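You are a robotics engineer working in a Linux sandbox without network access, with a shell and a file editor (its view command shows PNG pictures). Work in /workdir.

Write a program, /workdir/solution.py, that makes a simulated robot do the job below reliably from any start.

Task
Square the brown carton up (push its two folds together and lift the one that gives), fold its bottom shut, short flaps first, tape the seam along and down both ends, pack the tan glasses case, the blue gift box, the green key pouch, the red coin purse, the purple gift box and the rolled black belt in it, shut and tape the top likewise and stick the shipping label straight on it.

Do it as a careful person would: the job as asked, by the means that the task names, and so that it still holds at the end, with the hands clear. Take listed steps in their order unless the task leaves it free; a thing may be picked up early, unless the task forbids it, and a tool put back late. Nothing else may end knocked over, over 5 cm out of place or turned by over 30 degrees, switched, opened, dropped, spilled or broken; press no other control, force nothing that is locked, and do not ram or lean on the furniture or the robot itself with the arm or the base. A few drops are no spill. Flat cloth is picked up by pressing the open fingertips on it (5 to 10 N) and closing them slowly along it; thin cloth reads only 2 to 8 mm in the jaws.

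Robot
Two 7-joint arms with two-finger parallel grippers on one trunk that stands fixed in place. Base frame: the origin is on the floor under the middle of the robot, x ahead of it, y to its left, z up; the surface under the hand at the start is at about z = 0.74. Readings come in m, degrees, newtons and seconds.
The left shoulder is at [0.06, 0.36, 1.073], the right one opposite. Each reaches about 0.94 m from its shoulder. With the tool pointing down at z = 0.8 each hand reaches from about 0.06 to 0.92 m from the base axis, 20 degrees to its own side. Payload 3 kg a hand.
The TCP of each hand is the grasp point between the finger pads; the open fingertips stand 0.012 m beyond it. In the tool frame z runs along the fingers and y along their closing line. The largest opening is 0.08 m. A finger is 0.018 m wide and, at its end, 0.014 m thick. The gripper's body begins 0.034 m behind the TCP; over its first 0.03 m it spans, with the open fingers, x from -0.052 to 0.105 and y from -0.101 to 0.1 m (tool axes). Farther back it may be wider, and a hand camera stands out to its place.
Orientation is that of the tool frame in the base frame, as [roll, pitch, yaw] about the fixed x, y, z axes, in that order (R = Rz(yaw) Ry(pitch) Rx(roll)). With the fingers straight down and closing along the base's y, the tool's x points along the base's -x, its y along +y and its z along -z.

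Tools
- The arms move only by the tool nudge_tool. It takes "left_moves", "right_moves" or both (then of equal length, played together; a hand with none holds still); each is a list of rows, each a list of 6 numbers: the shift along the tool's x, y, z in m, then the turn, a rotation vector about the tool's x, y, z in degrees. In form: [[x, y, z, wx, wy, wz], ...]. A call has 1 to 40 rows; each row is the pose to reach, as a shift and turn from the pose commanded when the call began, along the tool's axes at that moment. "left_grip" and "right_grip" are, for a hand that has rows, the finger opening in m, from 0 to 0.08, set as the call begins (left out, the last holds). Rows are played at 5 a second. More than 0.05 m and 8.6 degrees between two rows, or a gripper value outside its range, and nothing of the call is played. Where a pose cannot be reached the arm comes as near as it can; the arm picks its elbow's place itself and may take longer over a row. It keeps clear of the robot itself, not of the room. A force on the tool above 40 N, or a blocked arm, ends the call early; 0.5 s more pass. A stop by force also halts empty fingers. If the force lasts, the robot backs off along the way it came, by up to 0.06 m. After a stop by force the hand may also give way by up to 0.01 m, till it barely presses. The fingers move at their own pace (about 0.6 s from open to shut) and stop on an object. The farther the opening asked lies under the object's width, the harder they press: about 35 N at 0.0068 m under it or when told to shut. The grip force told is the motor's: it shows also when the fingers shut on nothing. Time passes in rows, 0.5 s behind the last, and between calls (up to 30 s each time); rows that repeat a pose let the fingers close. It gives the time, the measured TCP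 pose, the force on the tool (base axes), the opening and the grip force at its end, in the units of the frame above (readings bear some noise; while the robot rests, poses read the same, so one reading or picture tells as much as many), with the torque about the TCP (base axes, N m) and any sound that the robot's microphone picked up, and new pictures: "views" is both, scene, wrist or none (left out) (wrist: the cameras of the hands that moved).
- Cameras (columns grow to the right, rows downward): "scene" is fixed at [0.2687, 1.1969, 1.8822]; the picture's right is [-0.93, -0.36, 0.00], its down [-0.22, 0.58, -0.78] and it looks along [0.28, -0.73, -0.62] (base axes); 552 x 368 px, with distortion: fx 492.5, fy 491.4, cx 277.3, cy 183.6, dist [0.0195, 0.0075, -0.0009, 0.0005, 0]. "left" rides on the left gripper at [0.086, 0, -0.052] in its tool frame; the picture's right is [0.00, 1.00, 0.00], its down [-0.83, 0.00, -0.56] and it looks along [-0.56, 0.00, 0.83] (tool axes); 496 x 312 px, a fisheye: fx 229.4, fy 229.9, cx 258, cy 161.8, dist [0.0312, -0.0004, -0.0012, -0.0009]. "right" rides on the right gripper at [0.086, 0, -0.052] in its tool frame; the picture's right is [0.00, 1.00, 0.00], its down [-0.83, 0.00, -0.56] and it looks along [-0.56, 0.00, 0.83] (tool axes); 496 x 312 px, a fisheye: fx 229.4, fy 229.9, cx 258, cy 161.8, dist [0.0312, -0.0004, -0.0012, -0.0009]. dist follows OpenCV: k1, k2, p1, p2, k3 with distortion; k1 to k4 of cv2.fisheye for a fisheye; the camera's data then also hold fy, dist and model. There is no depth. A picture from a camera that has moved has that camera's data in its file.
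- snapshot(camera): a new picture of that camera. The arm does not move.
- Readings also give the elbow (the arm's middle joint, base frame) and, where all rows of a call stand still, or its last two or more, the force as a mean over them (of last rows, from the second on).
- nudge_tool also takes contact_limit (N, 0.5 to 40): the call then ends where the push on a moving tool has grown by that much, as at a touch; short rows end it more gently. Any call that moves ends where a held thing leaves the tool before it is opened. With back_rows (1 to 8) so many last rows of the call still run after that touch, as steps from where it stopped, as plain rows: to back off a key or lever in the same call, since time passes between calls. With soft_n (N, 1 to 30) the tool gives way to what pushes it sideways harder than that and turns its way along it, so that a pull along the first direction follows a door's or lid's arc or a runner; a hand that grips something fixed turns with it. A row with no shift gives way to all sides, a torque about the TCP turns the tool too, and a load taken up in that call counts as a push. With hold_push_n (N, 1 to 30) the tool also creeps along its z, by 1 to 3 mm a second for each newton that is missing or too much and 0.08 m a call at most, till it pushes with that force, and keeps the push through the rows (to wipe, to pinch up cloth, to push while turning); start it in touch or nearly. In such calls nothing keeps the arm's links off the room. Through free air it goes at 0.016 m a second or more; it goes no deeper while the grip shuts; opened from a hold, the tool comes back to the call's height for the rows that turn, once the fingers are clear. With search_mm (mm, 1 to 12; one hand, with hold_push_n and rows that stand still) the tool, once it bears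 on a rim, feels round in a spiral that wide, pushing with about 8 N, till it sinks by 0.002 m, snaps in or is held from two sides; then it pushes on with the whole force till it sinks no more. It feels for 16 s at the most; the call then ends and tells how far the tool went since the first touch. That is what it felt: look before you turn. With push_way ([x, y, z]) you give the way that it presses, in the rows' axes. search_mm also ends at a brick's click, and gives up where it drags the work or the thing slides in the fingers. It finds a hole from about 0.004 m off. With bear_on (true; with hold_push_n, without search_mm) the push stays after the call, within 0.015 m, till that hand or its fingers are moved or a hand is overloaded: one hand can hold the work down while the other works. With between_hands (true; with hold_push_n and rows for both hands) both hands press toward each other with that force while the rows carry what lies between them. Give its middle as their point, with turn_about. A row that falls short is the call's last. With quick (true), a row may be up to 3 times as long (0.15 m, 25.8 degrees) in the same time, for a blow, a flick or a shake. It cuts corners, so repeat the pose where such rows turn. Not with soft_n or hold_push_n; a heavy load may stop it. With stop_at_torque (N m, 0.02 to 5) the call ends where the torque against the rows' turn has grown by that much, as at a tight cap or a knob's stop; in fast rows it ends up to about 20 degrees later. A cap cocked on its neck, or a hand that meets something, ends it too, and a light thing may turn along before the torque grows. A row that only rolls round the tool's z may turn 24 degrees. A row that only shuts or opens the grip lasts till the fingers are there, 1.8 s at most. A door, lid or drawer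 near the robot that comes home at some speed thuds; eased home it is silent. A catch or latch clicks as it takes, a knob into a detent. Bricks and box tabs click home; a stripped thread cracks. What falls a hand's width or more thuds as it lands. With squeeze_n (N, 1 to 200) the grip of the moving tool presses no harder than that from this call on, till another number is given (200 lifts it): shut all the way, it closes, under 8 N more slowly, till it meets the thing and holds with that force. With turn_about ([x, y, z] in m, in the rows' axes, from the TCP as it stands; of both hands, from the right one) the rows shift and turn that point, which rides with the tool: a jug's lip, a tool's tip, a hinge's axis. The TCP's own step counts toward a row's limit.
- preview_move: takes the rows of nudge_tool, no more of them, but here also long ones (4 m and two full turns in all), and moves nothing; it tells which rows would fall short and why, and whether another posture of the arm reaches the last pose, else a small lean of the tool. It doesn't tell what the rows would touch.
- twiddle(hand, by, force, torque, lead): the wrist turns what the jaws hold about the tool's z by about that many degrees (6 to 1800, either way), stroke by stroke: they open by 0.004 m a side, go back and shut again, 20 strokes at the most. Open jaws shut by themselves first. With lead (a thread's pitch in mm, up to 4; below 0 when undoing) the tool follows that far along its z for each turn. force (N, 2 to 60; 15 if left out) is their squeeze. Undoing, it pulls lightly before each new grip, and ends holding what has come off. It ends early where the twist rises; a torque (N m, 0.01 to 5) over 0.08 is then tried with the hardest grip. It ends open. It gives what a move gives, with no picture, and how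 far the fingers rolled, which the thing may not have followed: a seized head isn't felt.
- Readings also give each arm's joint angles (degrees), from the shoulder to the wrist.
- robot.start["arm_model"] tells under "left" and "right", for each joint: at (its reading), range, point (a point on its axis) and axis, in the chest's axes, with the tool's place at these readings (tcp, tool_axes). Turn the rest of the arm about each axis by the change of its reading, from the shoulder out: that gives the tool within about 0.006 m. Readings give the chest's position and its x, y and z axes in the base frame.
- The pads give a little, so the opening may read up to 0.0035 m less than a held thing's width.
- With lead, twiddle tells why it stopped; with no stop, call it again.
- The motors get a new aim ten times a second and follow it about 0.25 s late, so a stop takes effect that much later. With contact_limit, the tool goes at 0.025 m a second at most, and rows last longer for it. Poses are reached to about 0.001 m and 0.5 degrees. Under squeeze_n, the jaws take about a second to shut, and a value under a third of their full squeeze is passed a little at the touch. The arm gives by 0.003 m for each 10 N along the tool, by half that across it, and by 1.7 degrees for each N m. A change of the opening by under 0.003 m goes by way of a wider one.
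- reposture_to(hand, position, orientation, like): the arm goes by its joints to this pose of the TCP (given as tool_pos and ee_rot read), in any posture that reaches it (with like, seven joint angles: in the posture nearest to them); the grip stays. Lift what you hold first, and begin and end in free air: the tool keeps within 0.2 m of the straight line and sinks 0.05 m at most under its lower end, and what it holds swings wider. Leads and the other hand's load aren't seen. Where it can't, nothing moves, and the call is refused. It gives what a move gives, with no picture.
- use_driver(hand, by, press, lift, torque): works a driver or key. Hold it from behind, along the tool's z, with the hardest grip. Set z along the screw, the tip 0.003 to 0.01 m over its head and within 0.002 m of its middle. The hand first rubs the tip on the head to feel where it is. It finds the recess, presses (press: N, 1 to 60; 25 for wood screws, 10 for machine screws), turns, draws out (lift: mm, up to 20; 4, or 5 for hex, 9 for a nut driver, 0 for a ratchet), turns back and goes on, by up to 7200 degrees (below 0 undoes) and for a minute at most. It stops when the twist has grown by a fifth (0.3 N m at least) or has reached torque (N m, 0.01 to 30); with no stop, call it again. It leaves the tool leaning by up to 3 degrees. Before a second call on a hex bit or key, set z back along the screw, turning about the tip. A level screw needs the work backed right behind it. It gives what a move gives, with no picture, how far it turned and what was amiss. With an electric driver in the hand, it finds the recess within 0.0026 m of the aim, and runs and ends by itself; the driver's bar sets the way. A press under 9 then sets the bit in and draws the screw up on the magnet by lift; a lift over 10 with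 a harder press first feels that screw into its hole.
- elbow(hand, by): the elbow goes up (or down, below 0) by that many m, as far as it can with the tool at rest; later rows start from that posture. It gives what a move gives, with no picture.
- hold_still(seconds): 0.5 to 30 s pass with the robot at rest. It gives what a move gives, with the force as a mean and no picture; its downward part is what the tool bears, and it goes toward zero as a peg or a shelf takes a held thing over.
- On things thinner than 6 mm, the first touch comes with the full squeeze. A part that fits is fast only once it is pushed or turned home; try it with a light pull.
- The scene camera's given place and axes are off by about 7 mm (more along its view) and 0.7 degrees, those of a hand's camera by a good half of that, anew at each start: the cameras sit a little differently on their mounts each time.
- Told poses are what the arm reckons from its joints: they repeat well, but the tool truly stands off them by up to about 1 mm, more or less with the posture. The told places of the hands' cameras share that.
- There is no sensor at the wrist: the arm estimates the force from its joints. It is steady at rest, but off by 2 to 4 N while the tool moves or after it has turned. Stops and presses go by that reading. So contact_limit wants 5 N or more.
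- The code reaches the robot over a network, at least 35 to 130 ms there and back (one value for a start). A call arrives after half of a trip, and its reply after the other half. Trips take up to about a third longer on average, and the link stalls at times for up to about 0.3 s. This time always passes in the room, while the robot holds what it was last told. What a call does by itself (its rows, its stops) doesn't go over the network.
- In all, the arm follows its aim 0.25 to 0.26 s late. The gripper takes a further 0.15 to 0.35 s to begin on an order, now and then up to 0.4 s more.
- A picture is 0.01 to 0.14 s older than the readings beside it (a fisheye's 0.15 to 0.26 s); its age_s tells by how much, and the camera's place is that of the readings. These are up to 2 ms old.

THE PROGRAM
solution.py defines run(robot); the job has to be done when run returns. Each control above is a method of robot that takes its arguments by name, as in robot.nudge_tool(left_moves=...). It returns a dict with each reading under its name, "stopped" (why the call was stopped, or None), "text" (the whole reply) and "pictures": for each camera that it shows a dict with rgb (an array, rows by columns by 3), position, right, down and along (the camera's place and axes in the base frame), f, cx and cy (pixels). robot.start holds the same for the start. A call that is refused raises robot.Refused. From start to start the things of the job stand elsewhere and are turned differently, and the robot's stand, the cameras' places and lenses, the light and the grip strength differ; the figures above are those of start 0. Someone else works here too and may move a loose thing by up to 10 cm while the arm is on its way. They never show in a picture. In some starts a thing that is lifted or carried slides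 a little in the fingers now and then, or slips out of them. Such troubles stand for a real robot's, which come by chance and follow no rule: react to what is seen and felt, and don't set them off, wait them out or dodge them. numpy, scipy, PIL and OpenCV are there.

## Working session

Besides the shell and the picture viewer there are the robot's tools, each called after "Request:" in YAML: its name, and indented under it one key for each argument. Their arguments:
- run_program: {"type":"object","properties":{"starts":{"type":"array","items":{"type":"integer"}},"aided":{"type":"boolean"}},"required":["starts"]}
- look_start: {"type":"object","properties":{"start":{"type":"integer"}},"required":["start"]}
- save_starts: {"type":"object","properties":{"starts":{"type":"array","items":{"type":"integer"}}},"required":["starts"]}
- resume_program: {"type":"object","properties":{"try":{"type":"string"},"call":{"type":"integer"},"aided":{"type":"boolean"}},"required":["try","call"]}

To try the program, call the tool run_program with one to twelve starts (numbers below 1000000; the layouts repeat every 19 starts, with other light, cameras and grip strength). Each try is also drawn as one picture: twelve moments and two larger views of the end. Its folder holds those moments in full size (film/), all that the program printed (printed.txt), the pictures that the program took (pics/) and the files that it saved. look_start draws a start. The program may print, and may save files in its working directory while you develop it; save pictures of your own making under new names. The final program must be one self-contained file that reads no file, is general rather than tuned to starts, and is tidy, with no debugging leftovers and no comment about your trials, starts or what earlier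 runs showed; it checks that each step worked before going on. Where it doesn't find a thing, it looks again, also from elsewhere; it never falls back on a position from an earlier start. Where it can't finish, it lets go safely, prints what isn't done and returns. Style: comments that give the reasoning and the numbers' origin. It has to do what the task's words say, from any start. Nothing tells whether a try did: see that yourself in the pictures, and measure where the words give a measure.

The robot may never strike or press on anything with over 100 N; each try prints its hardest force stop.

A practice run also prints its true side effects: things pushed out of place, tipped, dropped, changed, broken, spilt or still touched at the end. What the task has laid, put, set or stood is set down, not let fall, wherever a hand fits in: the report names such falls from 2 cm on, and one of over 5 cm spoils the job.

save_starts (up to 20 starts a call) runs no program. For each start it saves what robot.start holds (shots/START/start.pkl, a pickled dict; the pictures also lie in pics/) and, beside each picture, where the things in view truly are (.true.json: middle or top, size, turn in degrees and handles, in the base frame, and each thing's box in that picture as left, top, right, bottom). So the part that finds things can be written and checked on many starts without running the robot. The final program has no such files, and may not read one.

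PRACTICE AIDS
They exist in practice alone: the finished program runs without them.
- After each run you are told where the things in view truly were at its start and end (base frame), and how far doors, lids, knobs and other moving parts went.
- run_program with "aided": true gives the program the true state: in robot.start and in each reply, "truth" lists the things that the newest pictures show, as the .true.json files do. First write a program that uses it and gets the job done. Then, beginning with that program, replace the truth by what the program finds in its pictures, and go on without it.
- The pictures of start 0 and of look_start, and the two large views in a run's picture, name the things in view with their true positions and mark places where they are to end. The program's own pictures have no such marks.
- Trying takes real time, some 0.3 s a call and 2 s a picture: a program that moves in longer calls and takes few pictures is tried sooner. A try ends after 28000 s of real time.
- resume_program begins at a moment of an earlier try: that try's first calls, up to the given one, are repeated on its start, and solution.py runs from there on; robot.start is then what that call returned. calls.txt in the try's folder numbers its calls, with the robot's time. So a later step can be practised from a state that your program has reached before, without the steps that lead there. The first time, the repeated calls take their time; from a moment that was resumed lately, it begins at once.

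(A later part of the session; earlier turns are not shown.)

```bash
cd /workdir && grep -hE '^(FALLEN|LOST|SHIFT|LOC|Trying|TROUBLE|EXC|Not|Done)|STOP|SHORT' runs/084_start347/log.txt | head -50; cat runs/084_start347/printed.txt | tail -20; cat dev/x5.py
```

```text
FALLEN tape gun 845 99 740 mid 857 63 769 yaw -98 tilt 0 f0.76 None
SHIFT tape gun right slide 796 -85 740
LOC tape (844 100 -98.2) err(-0 2 1) off 2 f0.58 s0.68 f0.57 f0.52 f0.56 f0.41 f0.57
Trying to stock: the hand felt nothing where it was to press.
FALLEN tape gun 864 136 740 mid 874 99 769 yaw -102 tilt 0 f0.90 None
LOC carton (634 68 -8.1) err(-3 1 1) off 1 f0.69 s0.87 f0.68 f0.54 f0.69 f0.19 f0.16
LOC carton (635 67 -8.0) err(-2 0 1) off 1 f0.67 s0.88 f0.68 f0.68 f0.70 f0.20 f0.19 f0.14
LOC carton (635 68 -8.2) err(-2 1 1) off 1 f0.66 s0.88 f0.65 f0.65 f0.67 f0.24 f0.20
 c75 t1252 |R 776 -14 991 F1,0,0 w79  SHORT right hand out of reach, approached as far as the arm can: row 13 (row 13: the arm is stretched; short by 0.024 m and 4.0 degrees)
 c77 t1259 |R 776 -12 993 F0,-1,0 w79  SHORT right hand out of reach, approached as far as the arm can: row 13 (row 13: the arm is stretched; short by 0.023 m and 4.0 degrees)
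Trying to seal: a hand could not reach its pose.
LOC carton (635 67 -8.1) err(-2 0 1) off 0 f0.67 s0.88 f0.67 f0.48 f0.69 f0.18 f0.15
LOC carton (635 68 -8.2) err(-2 1 1) off 0 f0.68 s0.88 f0.69 f0.68 f0.68 f0.23 f0.18
 c89 t1291 |R 776 -14 993 F0,0,0 w79  SHORT right hand out of reach, approached as far as the arm can: row 13 (row 13: the arm is stretched; short by 0.024 m and 4.0 degrees)
 c91 t1298 |R 776 -13 995 F1,1,1 w79  SHORT right hand out of reach, approached as far as the arm can: row 13 (row 13: the arm is stretched; short by 0.025 m and 4.0 degrees)
Trying to seal: a hand could not reach its pose.
LOC carton (635 68 -8.0) err(-2 1 1) off 0 f0.69 s0.88 f0.68 f0.42 f0.69 f0.19
LOC carton (635 68 -8.1) err(-2 1 1) off 0 f0.67 s0.88 f0.67 f0.66 f0.68 f0.17
 c103 t1331 |R 776 -13 995 F0,0,0 w79  SHORT right hand out of reach, approached as far as the arm can: row 13 (row 13: the arm is stretched; short by 0.025 m and 4.0 degrees)
 c105 t1338 |R 776 -13 995 F0,0,0 w79  SHORT right hand out of reach, approached as far as the arm can: row 13 (row 13: the arm is stretched; short by 0.025 m and 4.0 degrees)
Trying to seal: a hand could not reach its pose.
LOC carton (635 67 -8.2) err(-1 0 1) off 0 f0.67 s0.88 f0.67 f0.68 f0.67 f0.18 f0.14
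LOC carton (635 68 -8.1) err(-1 1 1) off 0 f0.67 s0.88 f0.68 f0.67 f0.69 f0.21 f0.15
 c117 t1370 |R 776 -12 994 F0,-1,0 w79  SHORT right hand out of reach, approached as far as the arm can: row 13 (row 13: the arm is stretched; short by 0.023 m and 4.0 degrees)
 c119 t1378 |R 776 -13 994 F0,0,1 w79  SHORT right hand out of reach, approached as far as the arm can: row 13 (row 13: the arm is stretched; short by 0.024 m and 4.0 degrees)
Trying to seal: a hand could not reach its pose.
LOC carton (634 68 -8.3) err(-2 1 1) off 0 f0.69 s0.88 f0.71 f0.42 f0.70 f0.17 f0.14
LOC carton (634 68 -8.1) err(-2 1 1) off 0 f0.67 s0.87 f0.66 f0.67 f0.38 f0.21 f0.19
 c132 t1411 |R 776 -12 993 F1,-1,1 w79  SHORT right hand out of reach, approached as far as the arm can: row 13 (row 13: the arm is stretched; short by 0.023 m and 4.0 degrees)
 c134 t1418 |R 776 -12 994 F1,0,2 w79  SHORT right hand out of reach, approached as far as the arm can: row 13 (row 13: the arm is stretched; short by 0.023 m and 4.0 degrees)
Trying to seal: a hand could not reach its pose.
LOC carton (634 68 -8.2) err(-2 1 1) off 0 f0.66 s0.88 f0.66 f0.67 f0.67 f0.19 f0.17
LOC carton (634 68 -8.2) err(-2 1 1) off 0 f0.66 s0.87 f0.67 f0.67 f0.52 f0.17 f0.18
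 c146 t1451 |R 776 -12 994 F0,0,0 w79  SHORT right hand out of reach, approached as far as the arm can: row 13 (row 13: the arm is stretched; short by 0.023 m and 4.0 degrees)
 c148 t1458 |R 774 -12 992 F0,0,0 w79  SHORT right hand out of reach, approached as far as the arm can: row 13 (row 13: the arm is stretched; short by 0.023 m and 4.0 degrees)
Trying to seal: a hand could not reach its pose.
LOC carton (634 68 -8.2) err(-2 1 1) off 0 f0.68 s0.88 f0.68 f0.68 f0.53 f0.27 f0.19
LOC carton (634 68 -8.2) err(-2 1 1) off 0 f0.67 s0.88 f0.67 f0.67 f0.61 f0.18 f0.18
 c160 t1490 |R 777 -14 994 F1,0,1 w79  SHORT right hand out of reach, approached as far as the arm can: row 13 (row 13: the arm is stretched; short by 0.025 m and 4.0 degrees)
 c162 t1498 |R 775 -11 994 F1,0,1 w79  SHORT right hand out of reach, approached as far as the arm can: row 13 (row 13: the arm is stretched; short by 0.023 m and 4.0 degrees)
Trying to seal: a hand could not reach its pose.
LOC carton (634 68 -8.2) err(-2 1 1) off 0 f0.66 s0.88 f0.66 f0.56 f0.68 f0.17
LOC carton (634 68 -8.2) err(-2 1 1) off 0 f0.68 s0.87 f0.68 f0.69 f0.53 f0.17
 c175 t1532 |R 776 -13 994 F0,0,1 w79  SHORT right hand out of reach, approached as far as the arm can: row 13 (row 13: the arm is stretched; short by 0.024 m and 4.0 degrees)
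 c177 t1540 |R 776 -12 993 F0,1,2 w79  SHORT right hand out of reach, approached as far as the arm can: row 13 (row 13: the arm is stretched; short by 0.023 m and 4.0 degrees)
Trying to seal: a hand could not reach its pose.
Not done: seal

def adopt(job,middle,names):
    job.middle=middle; job.carton_shape,job.carton_solid=standing(middle,None,50); job.short,job.long=None,50
    job.park(*HANDS); v=job.survey(names); job.map_table(v); job.find_leaflet(v)
def experiment(job):
    adopt(job,ON_BOTTOM,[CARTON,GUN,LABEL]); home=level(.722,-.170,5)@shift(-.034,-.017)
    job.station=plan_station({**job.places,GUN:home}); job.station=station_at(round(job.places[CARTON][1,3],2))
    job.gun_home=home@GUN_GRIP; job.lost=Load(GUN,'right',job.gun_home,.045,GUN_LOAD)
    st=[('stock',job.take_stock),('seal',job.seal)]; job.steps=lambda: st; job.do()
```

```bash
cd /workdir && ls runs/084_start347; diff -ru keep/src_082 src --exclude=__pycache__ | head -400
```

```text
calls.txt
fall_19.pkl
fall_62.pkl
film
film.png
loc_110.pkl
loc_113.pkl
loc_125.pkl
loc_128.pkl
loc_139.pkl
loc_142.pkl
loc_153.pkl
loc_156.pkl
loc_168.pkl
loc_171.pkl
loc_24.pkl
loc_65.pkl
loc_68.pkl
loc_71.pkl
loc_82.pkl
loc_85.pkl
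loc_96.pkl
loc_99.pkl
log.txt
pics
printed.txt
solution.py
sur_10.pkl
diff -ru '--exclude=__pycache__' keep/src_082/b_things.py src/b_things.py
--- keep/src_082/b_things.py	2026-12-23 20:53:06.361480754 +0000
+++ src/b_things.py	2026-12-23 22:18:28.189599914 +0000
@@ -77,10 +77,10 @@
 
 # The gun lies on its side. It is gripped as near its heavy roll as the fingers fit; its frame is on
 # the table under that place, x toward the roller. It is known by its red handle and hub.
-GUN_GRIP = pose((0, 0, 0.029), DOWN)
-GUN_HANDLE_WIDTH = 0.022
+GUN_GRIP, GUN_VIEW = pose((0, 0, 0.029), DOWN), pose((0, 0, 0.22), DOWN)
+GUN_HANDLE_WIDTH, GUN_OPENING, GUN_HUB = 0.022, 0.045, (0.071, 0.026, 0.058)
 GUN_SHAPE = Shape(["red"], [0.042], [prism(rectangle(-0.120, 0.008, -0.011, 0.011), 0.015, 0.043),
-                                     prism(disc(0.071, 0.026, 0.038), 0.053, 0.055)])
+                                     prism(disc(*GUN_HUB[:2], 0.038), 0.053, 0.055)])
 
 # The label's frame is on the table under its middle, x from its free end into the feeder.
 LABEL_LENGTH, LABEL_WIDTH, FEEDER_HEIGHT = 0.114, 0.076, 0.075
diff -ru '--exclude=__pycache__' keep/src_082/f_plan.py src/f_plan.py
--- keep/src_082/f_plan.py	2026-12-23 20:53:06.361549274 +0000
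+++ src/f_plan.py	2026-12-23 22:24:23.187732756 +0000
@@ -39,8 +39,11 @@
 ELBOW_ROOM = Solid(centred(0.07, 0.07, 0, 0.05, 0.07))      # round an item that a hand is to get at
 TURNING_RADIUS = np.hypot(END, FLANK)
 TURNING_ROOM = Solid(centred(TURNING_RADIUS, TURNING_RADIUS, 0, 0.05, TURNING_RADIUS))
+CORNERS = {GUN: np.array([SOLIDS[GUN].rim * [1, 1, k] for k in (0, 2)]),
+           **{name: prism(rectangle(-item.length, item.length, -item.width, item.width) / 2, 0, item.height)
+              for name, item in ITEMS.items()}}
 # What the gun and the hanging label add to the hand that carries them, as points in its frame.
-GUN_LOAD = np.array([apply(inverse(GUN_GRIP), SOLIDS[GUN].rim * [1, 1, k]) for k in (0, 2)])
+GUN_LOAD = apply(inverse(GUN_GRIP), CORNERS[GUN])
 LABEL_LOAD = prism(rectangle(-LABEL_WIDTH / 2, LABEL_WIDTH / 2, -0.02, 0), 0, LABEL_LENGTH)
 
 # The height of the walls' middle: on the open top flaps, and on the shut bottom.
@@ -225,8 +228,8 @@
 
 
 def spots_on(name, place):
-    """(hand, point on the item's top): its middle, and then points ever nearer to that hand's shoulder."""
-    top = apply(place, ITEMS[name].height * Z)
+    """(hand, point on the thing's top): its middle, and then points ever nearer to that hand's shoulder."""
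+    top = apply(place, GUN_HUB if name == GUN else ITEMS[name].height * Z)
     for nearer, hand in product(np.arange(0, 0.045, 0.006), hands_for(place)):
         spot = top + nearer * unit(toward_shoulder(hand, top))
         if SOLIDS[name].distance(place, [spot - 0.01 * Z]) < -0.005:
@@ -241,7 +244,7 @@
 
 
 def sliding_holds(name, place):
-    """Shut fingertips on the item's top.
+    """Shut fingertips on the thing's top.
 
     The hand always leans, for under flat fingertips an item may wedge; leaning, it also reaches farther.
     """
@@ -261,56 +264,97 @@
             yield Hold(hand, inverse(place) @ touching(spot, rot(line, side * roll) @ camera_up, inner, outer), 0.08)
 
 
+def working(holds, place, obstacles, count):
+    """The first of these holds that the hand can come to."""
+    return list(islice((hold for hold in holds if hold.works(place, obstacles)), count))
+
+
+def free_slides(solid, place, obstacles, bare):
+    """The places on the bare table that a thing can be slid to in a straight line, the nearest first."""
+    least, slides = min(gap(solid, place, obstacles) - 0.001, 0.008), []
+    for heading in range(0, 360, 15):
+        for distance in np.arange(0.01, 0.2, 0.01):
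+            spot = shift(distance * cos(heading), distance * sin(heading)) @ place
+            if not bare[cells(apply(spot, solid.rim))].all() or gap(solid, spot, obstacles) < least:
+                break
+            slides.append(spot)
+    return sorted(slides, key=lambda spot: apart(spot, place)[0])
+
+
+def first_plan(holds, place, goals, obstacles):
+    """(hold, goal) for the first goal that one of the holds can take the thing to; or None."""
+    for goal in goals if holds else []:
+        for hold in holds:
+            passed = [goal] if hold.width else subdivide([place, goal], 0.025, 90)[::-1]
+            if all(hold.works(spot, obstacles) for spot in passed):
+                return hold, goal
+    return None
+
+
 def plan_shift(name, place, obstacles, reserved, bare, rather_carried):
     """(hold, goal) that brings an item to where it can be packed from, or at least picked up; or None.
 
     The first of the reserved rooms is that of the open carton. Sliding is tried before carrying,
     as the fingers then need no room beside the item, unless it is among those rather carried.
     """
-    solid = SOLIDS[name]
-
-    def on_table(spot):
-        return bare[cells(apply(spot, solid.rim))].all()
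-
     def ready(spot, margin):
         spot = flattened(spot)
-        rim = apply(spot, solid.rim)
-        return (on_table(spot) and clearance(rim, obstacles) > margin and clearance(rim, reserved) > 0.02
+        rim = apply(spot, SOLIDS[name].rim)
+        return (bare[cells(rim)].all() and clearance(rim, obstacles) > margin and clearance(rim, reserved) > 0.02
                 and all(packing_hold(name, shift(*error) @ spot, obstacles + reserved[:1])
                         for error in ((0.008, 0.006), (0.008, -0.006))))
 
-    least = min(gap(solid, place, obstacles) - 0.001, 0.008)
-    slides = []
-    for heading in range(0, 360, 15):
-        for distance in np.arange(0.01, 0.2, 0.01):
-            spot = shift(distance * cos(heading), distance * sin(heading)) @ place
-            if not on_table(spot) or gap(solid, spot, obstacles) < least:
-                break
-            slides.append(spot)
-    spots = [level(x, y, yaw) for x, y, yaw in
-             product(np.arange(0.58, 0.85, 0.02), place[1, 3] + np.arange(-0.4, 0.41, 0.02), range(0, 360, 30))]
-    for options in (slides, spots):
-        options.sort(key=lambda spot: offset(spot, place, 0.0005))
-    # The first few holds are the most upright; in a tight spot a wide choice is needed, as one must fit all the way.
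-    presses, grasps = (list(islice((hold for hold in holds(name, place) if hold.works(place, obstacles)), count))
-                       for holds, count in ((sliding_holds, 200), (carrying_holds, 4)))
-
     def graspable(spot):
         return any(hold.works(spot, obstacles) and hold.works(shift(0.01) @ spot, obstacles)
                    for hold in carrying_holds(name, spot))
 
+    slides = free_slides(SOLIDS[name], place, obstacles, bare)
+    spots = [level(x, y, yaw) for x, y, yaw in
+             product(np.arange(0.58, 0.85, 0.02), place[1, 3] + np.arange(-0.4, 0.41, 0.02), range(0, 360, 30))]
+    spots.sort(key=lambda spot: offset(spot, place, 0.0005))
+    # The first few holds are the most upright; in a tight spot a wide choice is needed, as one must fit all the way.
+    presses = working(sliding_holds(name, place), place, obstacles, 200)
+    grasps = working(carrying_holds(name, place), place, obstacles, 4)
     for holds, goals, good in (([] if name in rather_carried else presses[:4], slides, lambda spot: ready(spot, 0.03)),
                                (grasps, spots, lambda spot: ready(spot, 0.035)),
                                (presses[::5], slides, lambda spot: ready(spot, 0.008)),
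                                ([] if grasps else presses, slides, graspable)):
-        for goal in filter(good, goals if holds else []):
-            for hold in holds:
-                passed = [goal] if hold.width else subdivide([place, goal], 0.025, 90)[::-1]
-                if all(hold.works(spot, obstacles) for spot in passed):
-                    return hold, goal
+        plan = first_plan(holds, place, filter(good, goals), obstacles)
+        if plan:
+            return plan
     return None
 
 
+def gun_in_reach(place, obstacles):
+    return all(can_work("right", place @ tool, GUN_OPENING, obstacles) for tool in (GUN_GRIP, GUN_VIEW))
+
+
+def plan_gun_shift(place, obstacles, bare):
+    """(hold, goal) of the next move that brings the fallen gun to where it can be taken up for taping; or None.
+
+    If it has turned farther than the wrist can follow, it is gripped from the other side and turned back. Where
+    there is no room or reach for that, it is first slid by its hub toward the place ahead of the right shoulder.
+    """
+    def ready(spot):
+        return (bare[cells(apply(spot, SOLIDS[GUN].rim))].all() and gap(SOLIDS[GUN], spot, obstacles) > 0.01
+                and gun_in_reach(spot, obstacles) and gun_in_reach(shift(0.015, 0.015) @ spot, obstacles))
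+
+    def remoteness(spot):
+        return np.linalg.norm(toward_shoulder("right", spot[:3, 3] - 0.62 * X))
+
+    backward = Hold("right", level(0, 0, 180, 0) @ GUN_GRIP, GUN_OPENING, GUN_HANDLE_WIDTH)
+    spots = [level(x, y, yaw) for x, y, yaw in
+             product(np.arange(0.66, 0.8, 0.02), np.arange(-0.4, -0.1, 0.02), range(-45, 16, 15))]
+    spots.sort(key=lambda spot: offset(spot, place))
+    plan = first_plan(working([backward], place, obstacles, 1), place, filter(ready, spots), obstacles)
+    if plan:
+        return plan
+    nearer = [spot for spot in free_slides(SOLIDS[GUN], place, obstacles, bare)
+              if remoteness(spot) < remoteness(place) - 0.015]
+    return first_plan(working(sliding_holds(GUN, place), place, obstacles, 100)[::8], place,
+                      sorted(nearer, key=remoteness), obstacles)
+
+
 def plan_toppling(name, place, obstacles):
     """(hold, goal) that draws the top of an upright item sideways, toward more room, until it tips over; or None."""
     def room(way):
diff -ru '--exclude=__pycache__' keep/src_082/h_job.py src/h_job.py
--- keep/src_082/h_job.py	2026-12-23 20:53:06.361256094 +0000
+++ src/h_job.py	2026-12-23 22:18:28.191630948 +0000
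@@ -80,19 +80,18 @@
             self.survey([name])
         return off is not None and off < 0.012 and hold.works(self.places[name], self.obstacles(name))
 
-    def pick(self, name, hold):
-        """From above the item: grip it and lift it a little."""
-        hand, item, tool = hold.hand, ITEMS[name], self.places[name] @ hold.tool
+    def pick(self, name, hold, squeeze=25, **pace):
+        """From above the thing: grip it and lift it a little."""
+        hand, tool = hold.hand, self.places[name] @ hold.tool
         self.arms.move({hand: tool @ shift(z=-0.04)}, grip=hold.opening)
         if self.arms.move({hand: tool}, contact_limit=10):
             raise Trouble(f"the hand met something on its way to the {name}")
-        width = self.arms.grip(hand, 0, squeeze=25)
+        width = self.arms.grip(hand, 0, squeeze)
         if abs(width - hold.width) > 0.005:
             self.arms.grip(hand, hold.opening)
             raise Trouble(f"the fingers shut to {width:.3f} m on the {name}")
-        box = prism(rectangle(-item.length / 2, item.length / 2, -item.width / 2, item.width / 2), 0, item.height)
-        self.load = Load(name, hand, tool, hold.opening, apply(inverse(hold.tool), box))
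-        self.arms.move({hand: [shift(z=0.01) @ tool, UP @ tool]})
+        self.load = Load(name, hand, tool, hold.opening, apply(inverse(hold.tool), CORNERS[name]))
+        self.arms.move({hand: [shift(z=0.01) @ tool, UP @ tool]}, **pace)
 
     def put_down(self, hand, tool, opening):
         """Lower the load until it touches, for it may have slid in the fingers, and let go."""
@@ -102,28 +101,26 @@
 
     def put_back(self):
         """Return the load to where it was taken from, gently enough for the heavy tape gun."""
-        if self.load.name == GUN:
-            self.gun_has_slid(*self.look("right"))
-        name, hand, tool, opening, corners = self.load
+        _, hand, tool, opening, corners = self.load
         self.travel({hand: shift(z=0.11) @ tool}, corners, 0.025, 6)
         self.arms.move({hand: shift(z=0.026) @ tool}, step=0.012)     # at the very fingertips it hangs that much lower
         self.put_down(hand, tool, opening)
-        if name == GUN:
-            self.places[GUN] = self.gun_home @ inverse(GUN_GRIP)
         self.arms.move({hand: UP @ tool})
 
     def carry(self, name, hold, goal):
         hand, end = hold.hand, goal @ hold.tool
-        self.pick(name, hold)
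-        self.travel({hand: end @ APPROACH}, self.load.corners)
-        self.arms.move({hand: shift(z=0.02) @ end})
+        squeeze, pace = (200, {"step": 0.01, "turn": 5}) if name == GUN else (25, {})
+        self.pick(name, hold, squeeze, **pace)
+        self.travel({hand: end @ APPROACH}, self.load.corners, **pace)
+        self.arms.move({hand: shift(z=0.02) @ end}, **pace)
         self.put_down(hand, end, hold.opening)
         self.places[name] = goal
 
     def slide(self, name, hold, goal):
         hand, start, end = hold.hand, self.places[name] @ hold.tool, goal @ hold.tool
         self.arms.move({hand: shift(z=0.006) @ start}, step=0.02, grip=hold.opening, rest=2)
-        self.press(hand, [shift(z=-depth) @ start for depth in np.arange(0, 0.008, 0.001)], Z, 5)
+        force = 12 if name == GUN else 5       # the pads have to drag the thing's weight along as well
+        self.press(hand, [shift(z=-depth) @ start for depth in np.arange(0, 0.005 + force / 1800, 0.001)], Z, force)
         end[2, 3] = self.arms.aim[hand][2, 3]
         self.arms.move({hand: end}, step=0.01, contact_limit=25)
         self.places[name] = shift(*(self.arms.aim[hand] - start)[:2, 3]) @ self.places[name]
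@@ -336,9 +333,9 @@
     # ---- taping
 
     def fetch_gun(self):
-        self.visit(GUN, {"right": pose((0, 0, 0.22), DOWN)}, grip=0.08)
+        self.visit(GUN, {"right": GUN_VIEW}, grip=0.08)
         tool = self.places[GUN] @ GUN_GRIP
-        self.arms.move({"right": tool @ shift(z=-0.04)}, grip=0.045)
+        self.arms.move({"right": tool @ shift(z=-0.04)}, grip=GUN_OPENING)
         if self.arms.move({"right": tool}, contact_limit=10):
             raise Trouble("the hand met something on its way to the tape gun")
         # A push on the roller pries the jaws open, unless a finger is braced against the roll.
@@ -346,11 +343,11 @@
         self.arms.grip("right", GUN_HANDLE_WIDTH + 0.002)
         self.arms.move({"right": tool @ shift(-0.012)}, step=0.003)
         if abs(self.arms.grip("right", 0) - GUN_HANDLE_WIDTH) > 0.004:
-            self.arms.grip("right", 0.045)
+            self.arms.grip("right", GUN_OPENING)
             raise Trouble("the fingers missed the tape gun's handle")
         if self.gun_home is None:
             self.gun_home = tool @ shift(-0.003)
-        self.load = Load(GUN, "right", self.gun_home, 0.045, GUN_LOAD)
+        self.load = Load(GUN, "right", self.gun_home, GUN_OPENING, GUN_LOAD)
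 
     def gun_has_slid(self, view):
         """Whether the handle's end, 123 mm behind the grip, has come into view; the load is noted as it now is."""
@@ -360,6 +357,11 @@
         self.load = self.load._replace(taken_at=self.gun_home @ shift(slid), corners=GUN_LOAD - slid * X)
         return slid > 0
 
+    def return_gun(self):
+        self.gun_has_slid(*self.look("right"))
+        self.places[GUN] = self.gun_home @ inverse(GUN_GRIP)
+        self.put_back()
+
     def handle_distance(self, view):
         """How far the held gun's handle is from the hand camera, by how wide it looks."""
         camera, shares = pose(view.camera()[:3, 3], self.arms.tool("right")[:3, :3]), []
@@ -479,14 +481,14 @@
             self.arms.land({"left": self.long_creases() @ HOLD_ASTRIDE})
             self.fetch_gun()
             if self.is_raised(GUN):     # it has fallen on an item, and the grip is only exact from the table
-                self.put_back()
+                self.return_gun()
                 self.fetch_gun()
             self.raise_gun()
             self.tape_far_wall()
             self.tape_seam()
             self.tape_near_wall()
             self.strip_cut = True
-        self.put_back()
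+        self.return_gun()
         self.strip_cut, self.gun_home = False, None
         for where, contrast in self.tape_contrasts().items():
             if contrast < 0.08:
@@ -712,16 +714,16 @@
         if not self.load:
             arms.retrace()
         elif isinstance(trouble, Slipped):
-            if self.load.name == GUN:
-                self.gun_home = self.load.taken_at
             self.lost, self.load, arms.trail = self.lost or self.load, None, []
-        else:
-            if self.load.name == GUN and arms.aim["right"][2, 2] > -0.3:
+        elif self.load.name == GUN and not self.lost:
+            if arms.aim["right"][2, 2] > -0.3:
                 # The raised gun comes off the card, then leaves to the right and stands up about its roller.
                 off = shift(z=0.008) @ arms.aim["right"] @ shift(0.012, 0.02)
                 aside = at(apply(off, ROLLER) + (-0.03, -0.2, 0), taping(0, 0, -10)[:3, :3], ROLLER)
                 with suppress(Trouble):
                     arms.move({"right": [off, aside]}, step=0.012)
+            self.return_gun()
+        else:
             self.put_back()
         self.park(*HANDS)
 
@@ -766,6 +768,17 @@
             self.shift_item(attitude, *plan)
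         raise Trouble(f"the {name} does not lie flat")
 
+    def retrieve_gun(self):
+        """Get the fallen gun to lie where the right hand can take it up; failing that, it is tried as it lies."""
+        self.look_for_fallen(GUN)
+        for _ in range(5):
+            place, obstacles = self.places[GUN], self.obstacles(GUN)
+            plan = not gun_in_reach(place, obstacles) and plan_gun_shift(place, obstacles, self.bare)
+            if not plan:
+                return
+            self.shift_item(GUN, *plan)
+            self.look_for_fallen(GUN)
+
     def fish_out(self, load):
         """If a load has fallen into the carton, take it back to the table, so that it can be set down properly.
 
@@ -793,7 +806,7 @@
     def take_stock(self):
         """Find what has left the fingers, and see where the trouble has left the carton."""
         if self.lost and self.lost.name == GUN:
-            self.look_for_fallen(GUN)
+            self.retrieve_gun()
         elif self.lost and self.short == SPREAD and not self.fish_out(self.lost):
             print(f"The {self.lost.name} stays where it has fallen into the carton: the fingers cannot get at it.")
             self.places.pop(self.lost.name, None)
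```

```bash
cd /workdir && sed -n 1,110p runs/084_start347/log.txt | cut -c1-200
```

```text
 c1 t1083 |L 560 380 1080 F-4,0,3 w80 |R 558 -379 1080 F3,2,2 w80 
 c2 t1086 |L 550 500 1080 F-3,-1,2 w80 |R 550 -60 1080 F2,3,2 w80 
 c3 snap ftf=53 rtf=89 btf=53 ltf=89 rw=88 fbf=90 lw=88
 c5 t1089 |L 551 140 1079 F-4,-1,3 w80 |R 551 -420 1080 F2,2,3 w80 
 c6 snap bw=92 bbf=90
 c8 t1094 |L 720 330 1080 F-2,-2,1 w80 |R 720 -240 1080 F5,4,2 w80 
SURVEY 6 cart(-3 1 1) tapetape (845 99 -98.0) ship(-1 1 1)
 c11 t1113 |L 550 500 1080 F-3,0,2 w80 |R 550 -59 1081 F2,2,2 w80 
 c14 t1117 |L 551 140 1080 F-3,-1,1 w80 |R 550 -420 1079 F2,2,2 w80 
 c17 t1122 |L 718 331 1079 F-2,0,1 w80 |R 720 -240 1080 F4,4,3 w80 
FALLEN tape gun 845 99 740 mid 857 63 769 yaw -98 tilt 0 f0.76 None
SHIFT tape gun right slide 796 -85 740
 c20 t1148 |L 561 380 1080 F-5,-1,3 w80 |R 560 -380 1080 F2,3,2 w80 
 c21 t1150 reposture_to |L 560 380 1080 F-3,1,2 w80 
 c22 t1151 reposture_to |R 560 -380 1080 F2,2,2 w80 
 c23 t1157 |R 821 -42 860 F5,6,4 w80 
 c24 snap lbf=90
LOC tape (844 100 -98.2) err(-0 2 1) off 2 f0.58 s0.68 f0.57 f0.52 f0.56 f0.41 f0.57
 c25 t1160 |R 829 15 828 F3,4,10 w4 
 c26 t1161 |R 829 15 828 F3,4,10 w4 
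 c27 t1162 |R 830 14 825 F2,4,14 w4 
 c28 t1164 |R 829 14 822 F3,3,11 w4 
 c29 t1165 |R 829 14 821 F3,3,12 w4 
 c30 t1166 |R 830 14 821 F2,2,13 w4 
 c31 t1167 |R 830 14 820 F2,2,14 w4 
 c32 t1168 |R 829 13 820 F3,2,13 w4 
 c33 t1169 |R 830 14 817 F3,3,12 w4 
 c34 t1170 |R 830 14 817 F2,3,13 w4 
 c35 t1172 |R 829 13 816 F4,3,13 w4 
 c36 t1173 |R 830 13 816 F3,2,14 w4 
 c37 t1174 |R 830 13 815 F3,2,15 w4 
 c38 t1175 |R 830 13 815 F3,2,16 w4 
Trying to stock: the hand felt nothing where it was to press.
 c39 t1176 |R 830 13 814 F3,2,14 w4 
 c40 t1177 |R 828 14 813 F3,4,11 w4 
 c41 t1178 |R 828 14 813 F4,4,10 w4 
 c42 t1178 |R 828 15 813 F3,5,7 w4 
 c43 t1179 |R 828 15 813 F3,5,7 w4 
 c44 t1180 |R 828 16 814 F4,6,4 w4 
 c45 t1181 |R 828 16 816 F4,7,4 w4 
 c46 t1182 |R 829 16 816 F4,6,4 w4 
 c47 t1182 |R 829 16 818 F5,6,4 w4 
 c48 t1183 |R 829 15 819 F5,6,4 w4 
 c49 t1184 |R 829 15 820 F4,6,4 w4 
 c50 t1185 |R 830 16 826 F4,7,4 w4 
 c51 t1186 |R 829 16 825 F4,7,4 w4 
 c52 t1187 |R 821 -41 860 F5,7,3 w79 
 c53 t1193 |R 559 -380 1079 F2,2,1 w79 
 c54 t1196 |L 550 500 1080 F-3,-1,1 w80 |R 550 -60 1080 F2,2,1 w79 
 c57 t1200 |L 552 141 1081 F-4,0,3 w80 |R 550 -420 1080 F3,2,1 w79 
 c60 t1205 |L 720 330 1080 F-4,0,0 w80 |R 720 -240 1080 F5,4,4 w79 
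FALLEN tape gun 864 136 740 mid 874 99 769 yaw -102 tilt 0 f0.90 None
 c63 t1227 |L 604 257 1068 F-3,1,1 w80 |R 604 -122 1068 F4,4,3 w79 
LOC carton (634 68 -8.1) err(-3 1 1) off 1 f0.69 s0.87 f0.68 f0.54 f0.69 f0.19 f0.16
 c66 t1231 |L 605 257 1068 F-4,0,0 w80 |R 604 -122 1068 F4,5,3 w79 
LOC carton (635 67 -8.0) err(-2 0 1) off 1 f0.67 s0.88 f0.68 f0.68 f0.70 f0.20 f0.19 f0.14
 c69 t1235 |L 605 257 1068 F-4,0,2 w80 |R 605 -123 1068 F4,4,3 w79 
LOC carton (635 68 -8.2) err(-2 1 1) off 1 f0.66 s0.88 f0.65 f0.65 f0.67 f0.24 f0.20
 c72 t1241 |R 560 -380 1079 F2,3,2 w79 
 c73 t1246 |L 573 77 964 F-4,-1,2 w80 
 c74 t1248 |L 573 76 859 F-4,0,11 w79 
 c75 t1252 |R 776 -14 991 F1,0,0 w79  SHORT right hand out of reach, approached as far as the arm can: row 13 (row 13: the arm is stretched; short by 0.024 m and 4.0 degrees)
 c76 t1255 reposture_to |R 559 -380 1079 F3,2,2 w79 
 c77 t1259 |R 776 -12 993 F0,-1,0 w79  SHORT right hand out of reach, approached as far as the arm can: row 13 (row 13: the arm is stretched; short by 0.023 m and 4.0 degrees)
Trying to seal: a hand could not reach its pose.
 c78 t1262 |R 559 -381 1080 F3,3,1 w79 
 c79 t1266 |L 560 380 1080 F-5,0,2 w80 
 c80 t1270 |L 606 258 1068 F-4,0,2 w80 |R 604 -123 1068 F5,4,2 w79 
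LOC carton (635 67 -8.1) err(-2 0 1) off 0 f0.67 s0.88 f0.67 f0.48 f0.69 f0.18 f0.15
 c83 t1274 |L 605 257 1068 F-2,-1,0 w80 |R 604 -123 1068 F5,5,3 w79 
LOC carton (635 68 -8.2) err(-2 1 1) off 0 f0.68 s0.88 f0.69 f0.68 f0.68 f0.23 f0.18
 c86 t1280 |R 560 -380 1080 F3,3,2 w79 
 c87 t1285 |L 572 77 964 F-3,0,2 w80 
 c88 t1288 |L 573 76 860 F-5,1,13 w79 
 c89 t1291 |R 776 -14 993 F0,0,0 w79  SHORT right hand out of reach, approached as far as the arm can: row 13 (row 13: the arm is stretched; short by 0.024 m and 4.0 degrees)
 c90 t1295 reposture_to |R 560 -380 1080 F2,2,2 w79 
 c91 t1298 |R 776 -13 995 F1,1,1 w79  SHORT right hand out of reach, approached as far as the arm can: row 13 (row 13: the arm is stretched; short by 0.025 m and 4.0 degrees)
Trying to seal: a hand could not reach its pose.
 c92 t1302 |R 560 -382 1080 F3,3,2 w79 
 c93 t1306 |L 559 379 1081 F-2,-1,2 w80 
 c94 t1310 |L 605 258 1068 F-3,0,2 w80 |R 606 -124 1068 F4,4,2 w79 
LOC carton (635 68 -8.0) err(-2 1 1) off 0 f0.69 s0.88 f0.68 f0.42 f0.69 f0.19
 c97 t1314 |L 605 258 1068 F-3,-1,2 w80 |R 604 -123 1069 F3,4,2 w79 
LOC carton (635 68 -8.1) err(-2 1 1) off 0 f0.67 s0.88 f0.67 f0.66 f0.68 f0.17
 c100 t1320 |R 559 -380 1081 F2,2,1 w79 
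 c101 t1324 |L 573 76 963 F-2,-2,2 w80 
 c102 t1327 |L 573 75 860 F-5,1,12 w79 
 c103 t1331 |R 776 -13 995 F0,0,0 w79  SHORT right hand out of reach, approached as far as the arm can: row 13 (row 13: the arm is stretched; short by 0.025 m and 4.0 degrees)
 c104 t1334 reposture_to |R 560 -380 1080 F3,3,2 w79 
 c105 t1338 |R 776 -13 995 F0,0,0 w79  SHORT right hand out of reach, approached as far as the arm can: row 13 (row 13: the arm is stretched; short by 0.025 m and 4.0 degrees)
Trying to seal: a hand could not reach its pose.
 c106 t1342 |R 559 -381 1080 F3,2,1 w79 
 c107 t1345 |L 558 380 1081 F-2,-2,2 w80 
 c108 t1350 |L 605 258 1067 F-1,2,2 w80 |R 604 -122 1068 F4,4,3 w79 
LOC carton (635 67 -8.2) err(-1 0 1) off 0 f0.67 s0.88 f0.67 f0.68 f0.67 f0.18 f0.14
 c111 t1354 |L 604 257 1068 F-1,1,2 w80 |R 605 -123 1068 F4,5,3 w79 
LOC carton (635 68 -8.1) err(-1 1 1) off 0 f0.67 s0.88 f0.68 f0.67 f0.69 f0.21 f0.15
 c114 t1359 |R 559 -380 1079 F3,3,3 w79 
 c115 t1364 |L 572 77 964 F-4,-1,2 w80 
 c116 t1367 |L 573 76 860 F-4,-1,13 w79 
 c117 t1370 |R 776 -12 994 F0,-1,0 w79  SHORT right hand out of reach, approached as far as the arm can: row 13 (row 13: the arm is stretched; short by 0.023 m and 4.0 degrees)
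 c118 t1374 reposture_to |R 559 -380 1080 F2,3,3 w79 
 c119 t1378 |R 776 -13 994 F0,0,1 w79  SHORT right hand out of reach, approached as far as the arm can: row 13 (row 13: the arm is stretched; short by 0.024 m and 4.0 degrees)
Trying to seal: a hand could not reach its pose.
 c120 t1381 |R 560 -381 1080 F2,2,1 w79 
 c121 t1384 |L 560 380 1081 F-3,0,2 w80 
 c122 t1386 reposture_to |L 560 381 1080 F-3,0,2 w80 
 c123 t1390 |L 603 257 1068 F-4,0,2 w80 |R 605 -123 1068 F4,5,3 w79 
LOC carton (634 68 -8.3) err(-2 1 1) off 0 f0.69 s0.88 f0.71 f0.42 f0.70 f0.17 f0.14
 c126 t1394 |L 605 258 1068 F-4,1,1 w80 |R 604 -123 1068 F4,4,3 w79 
```

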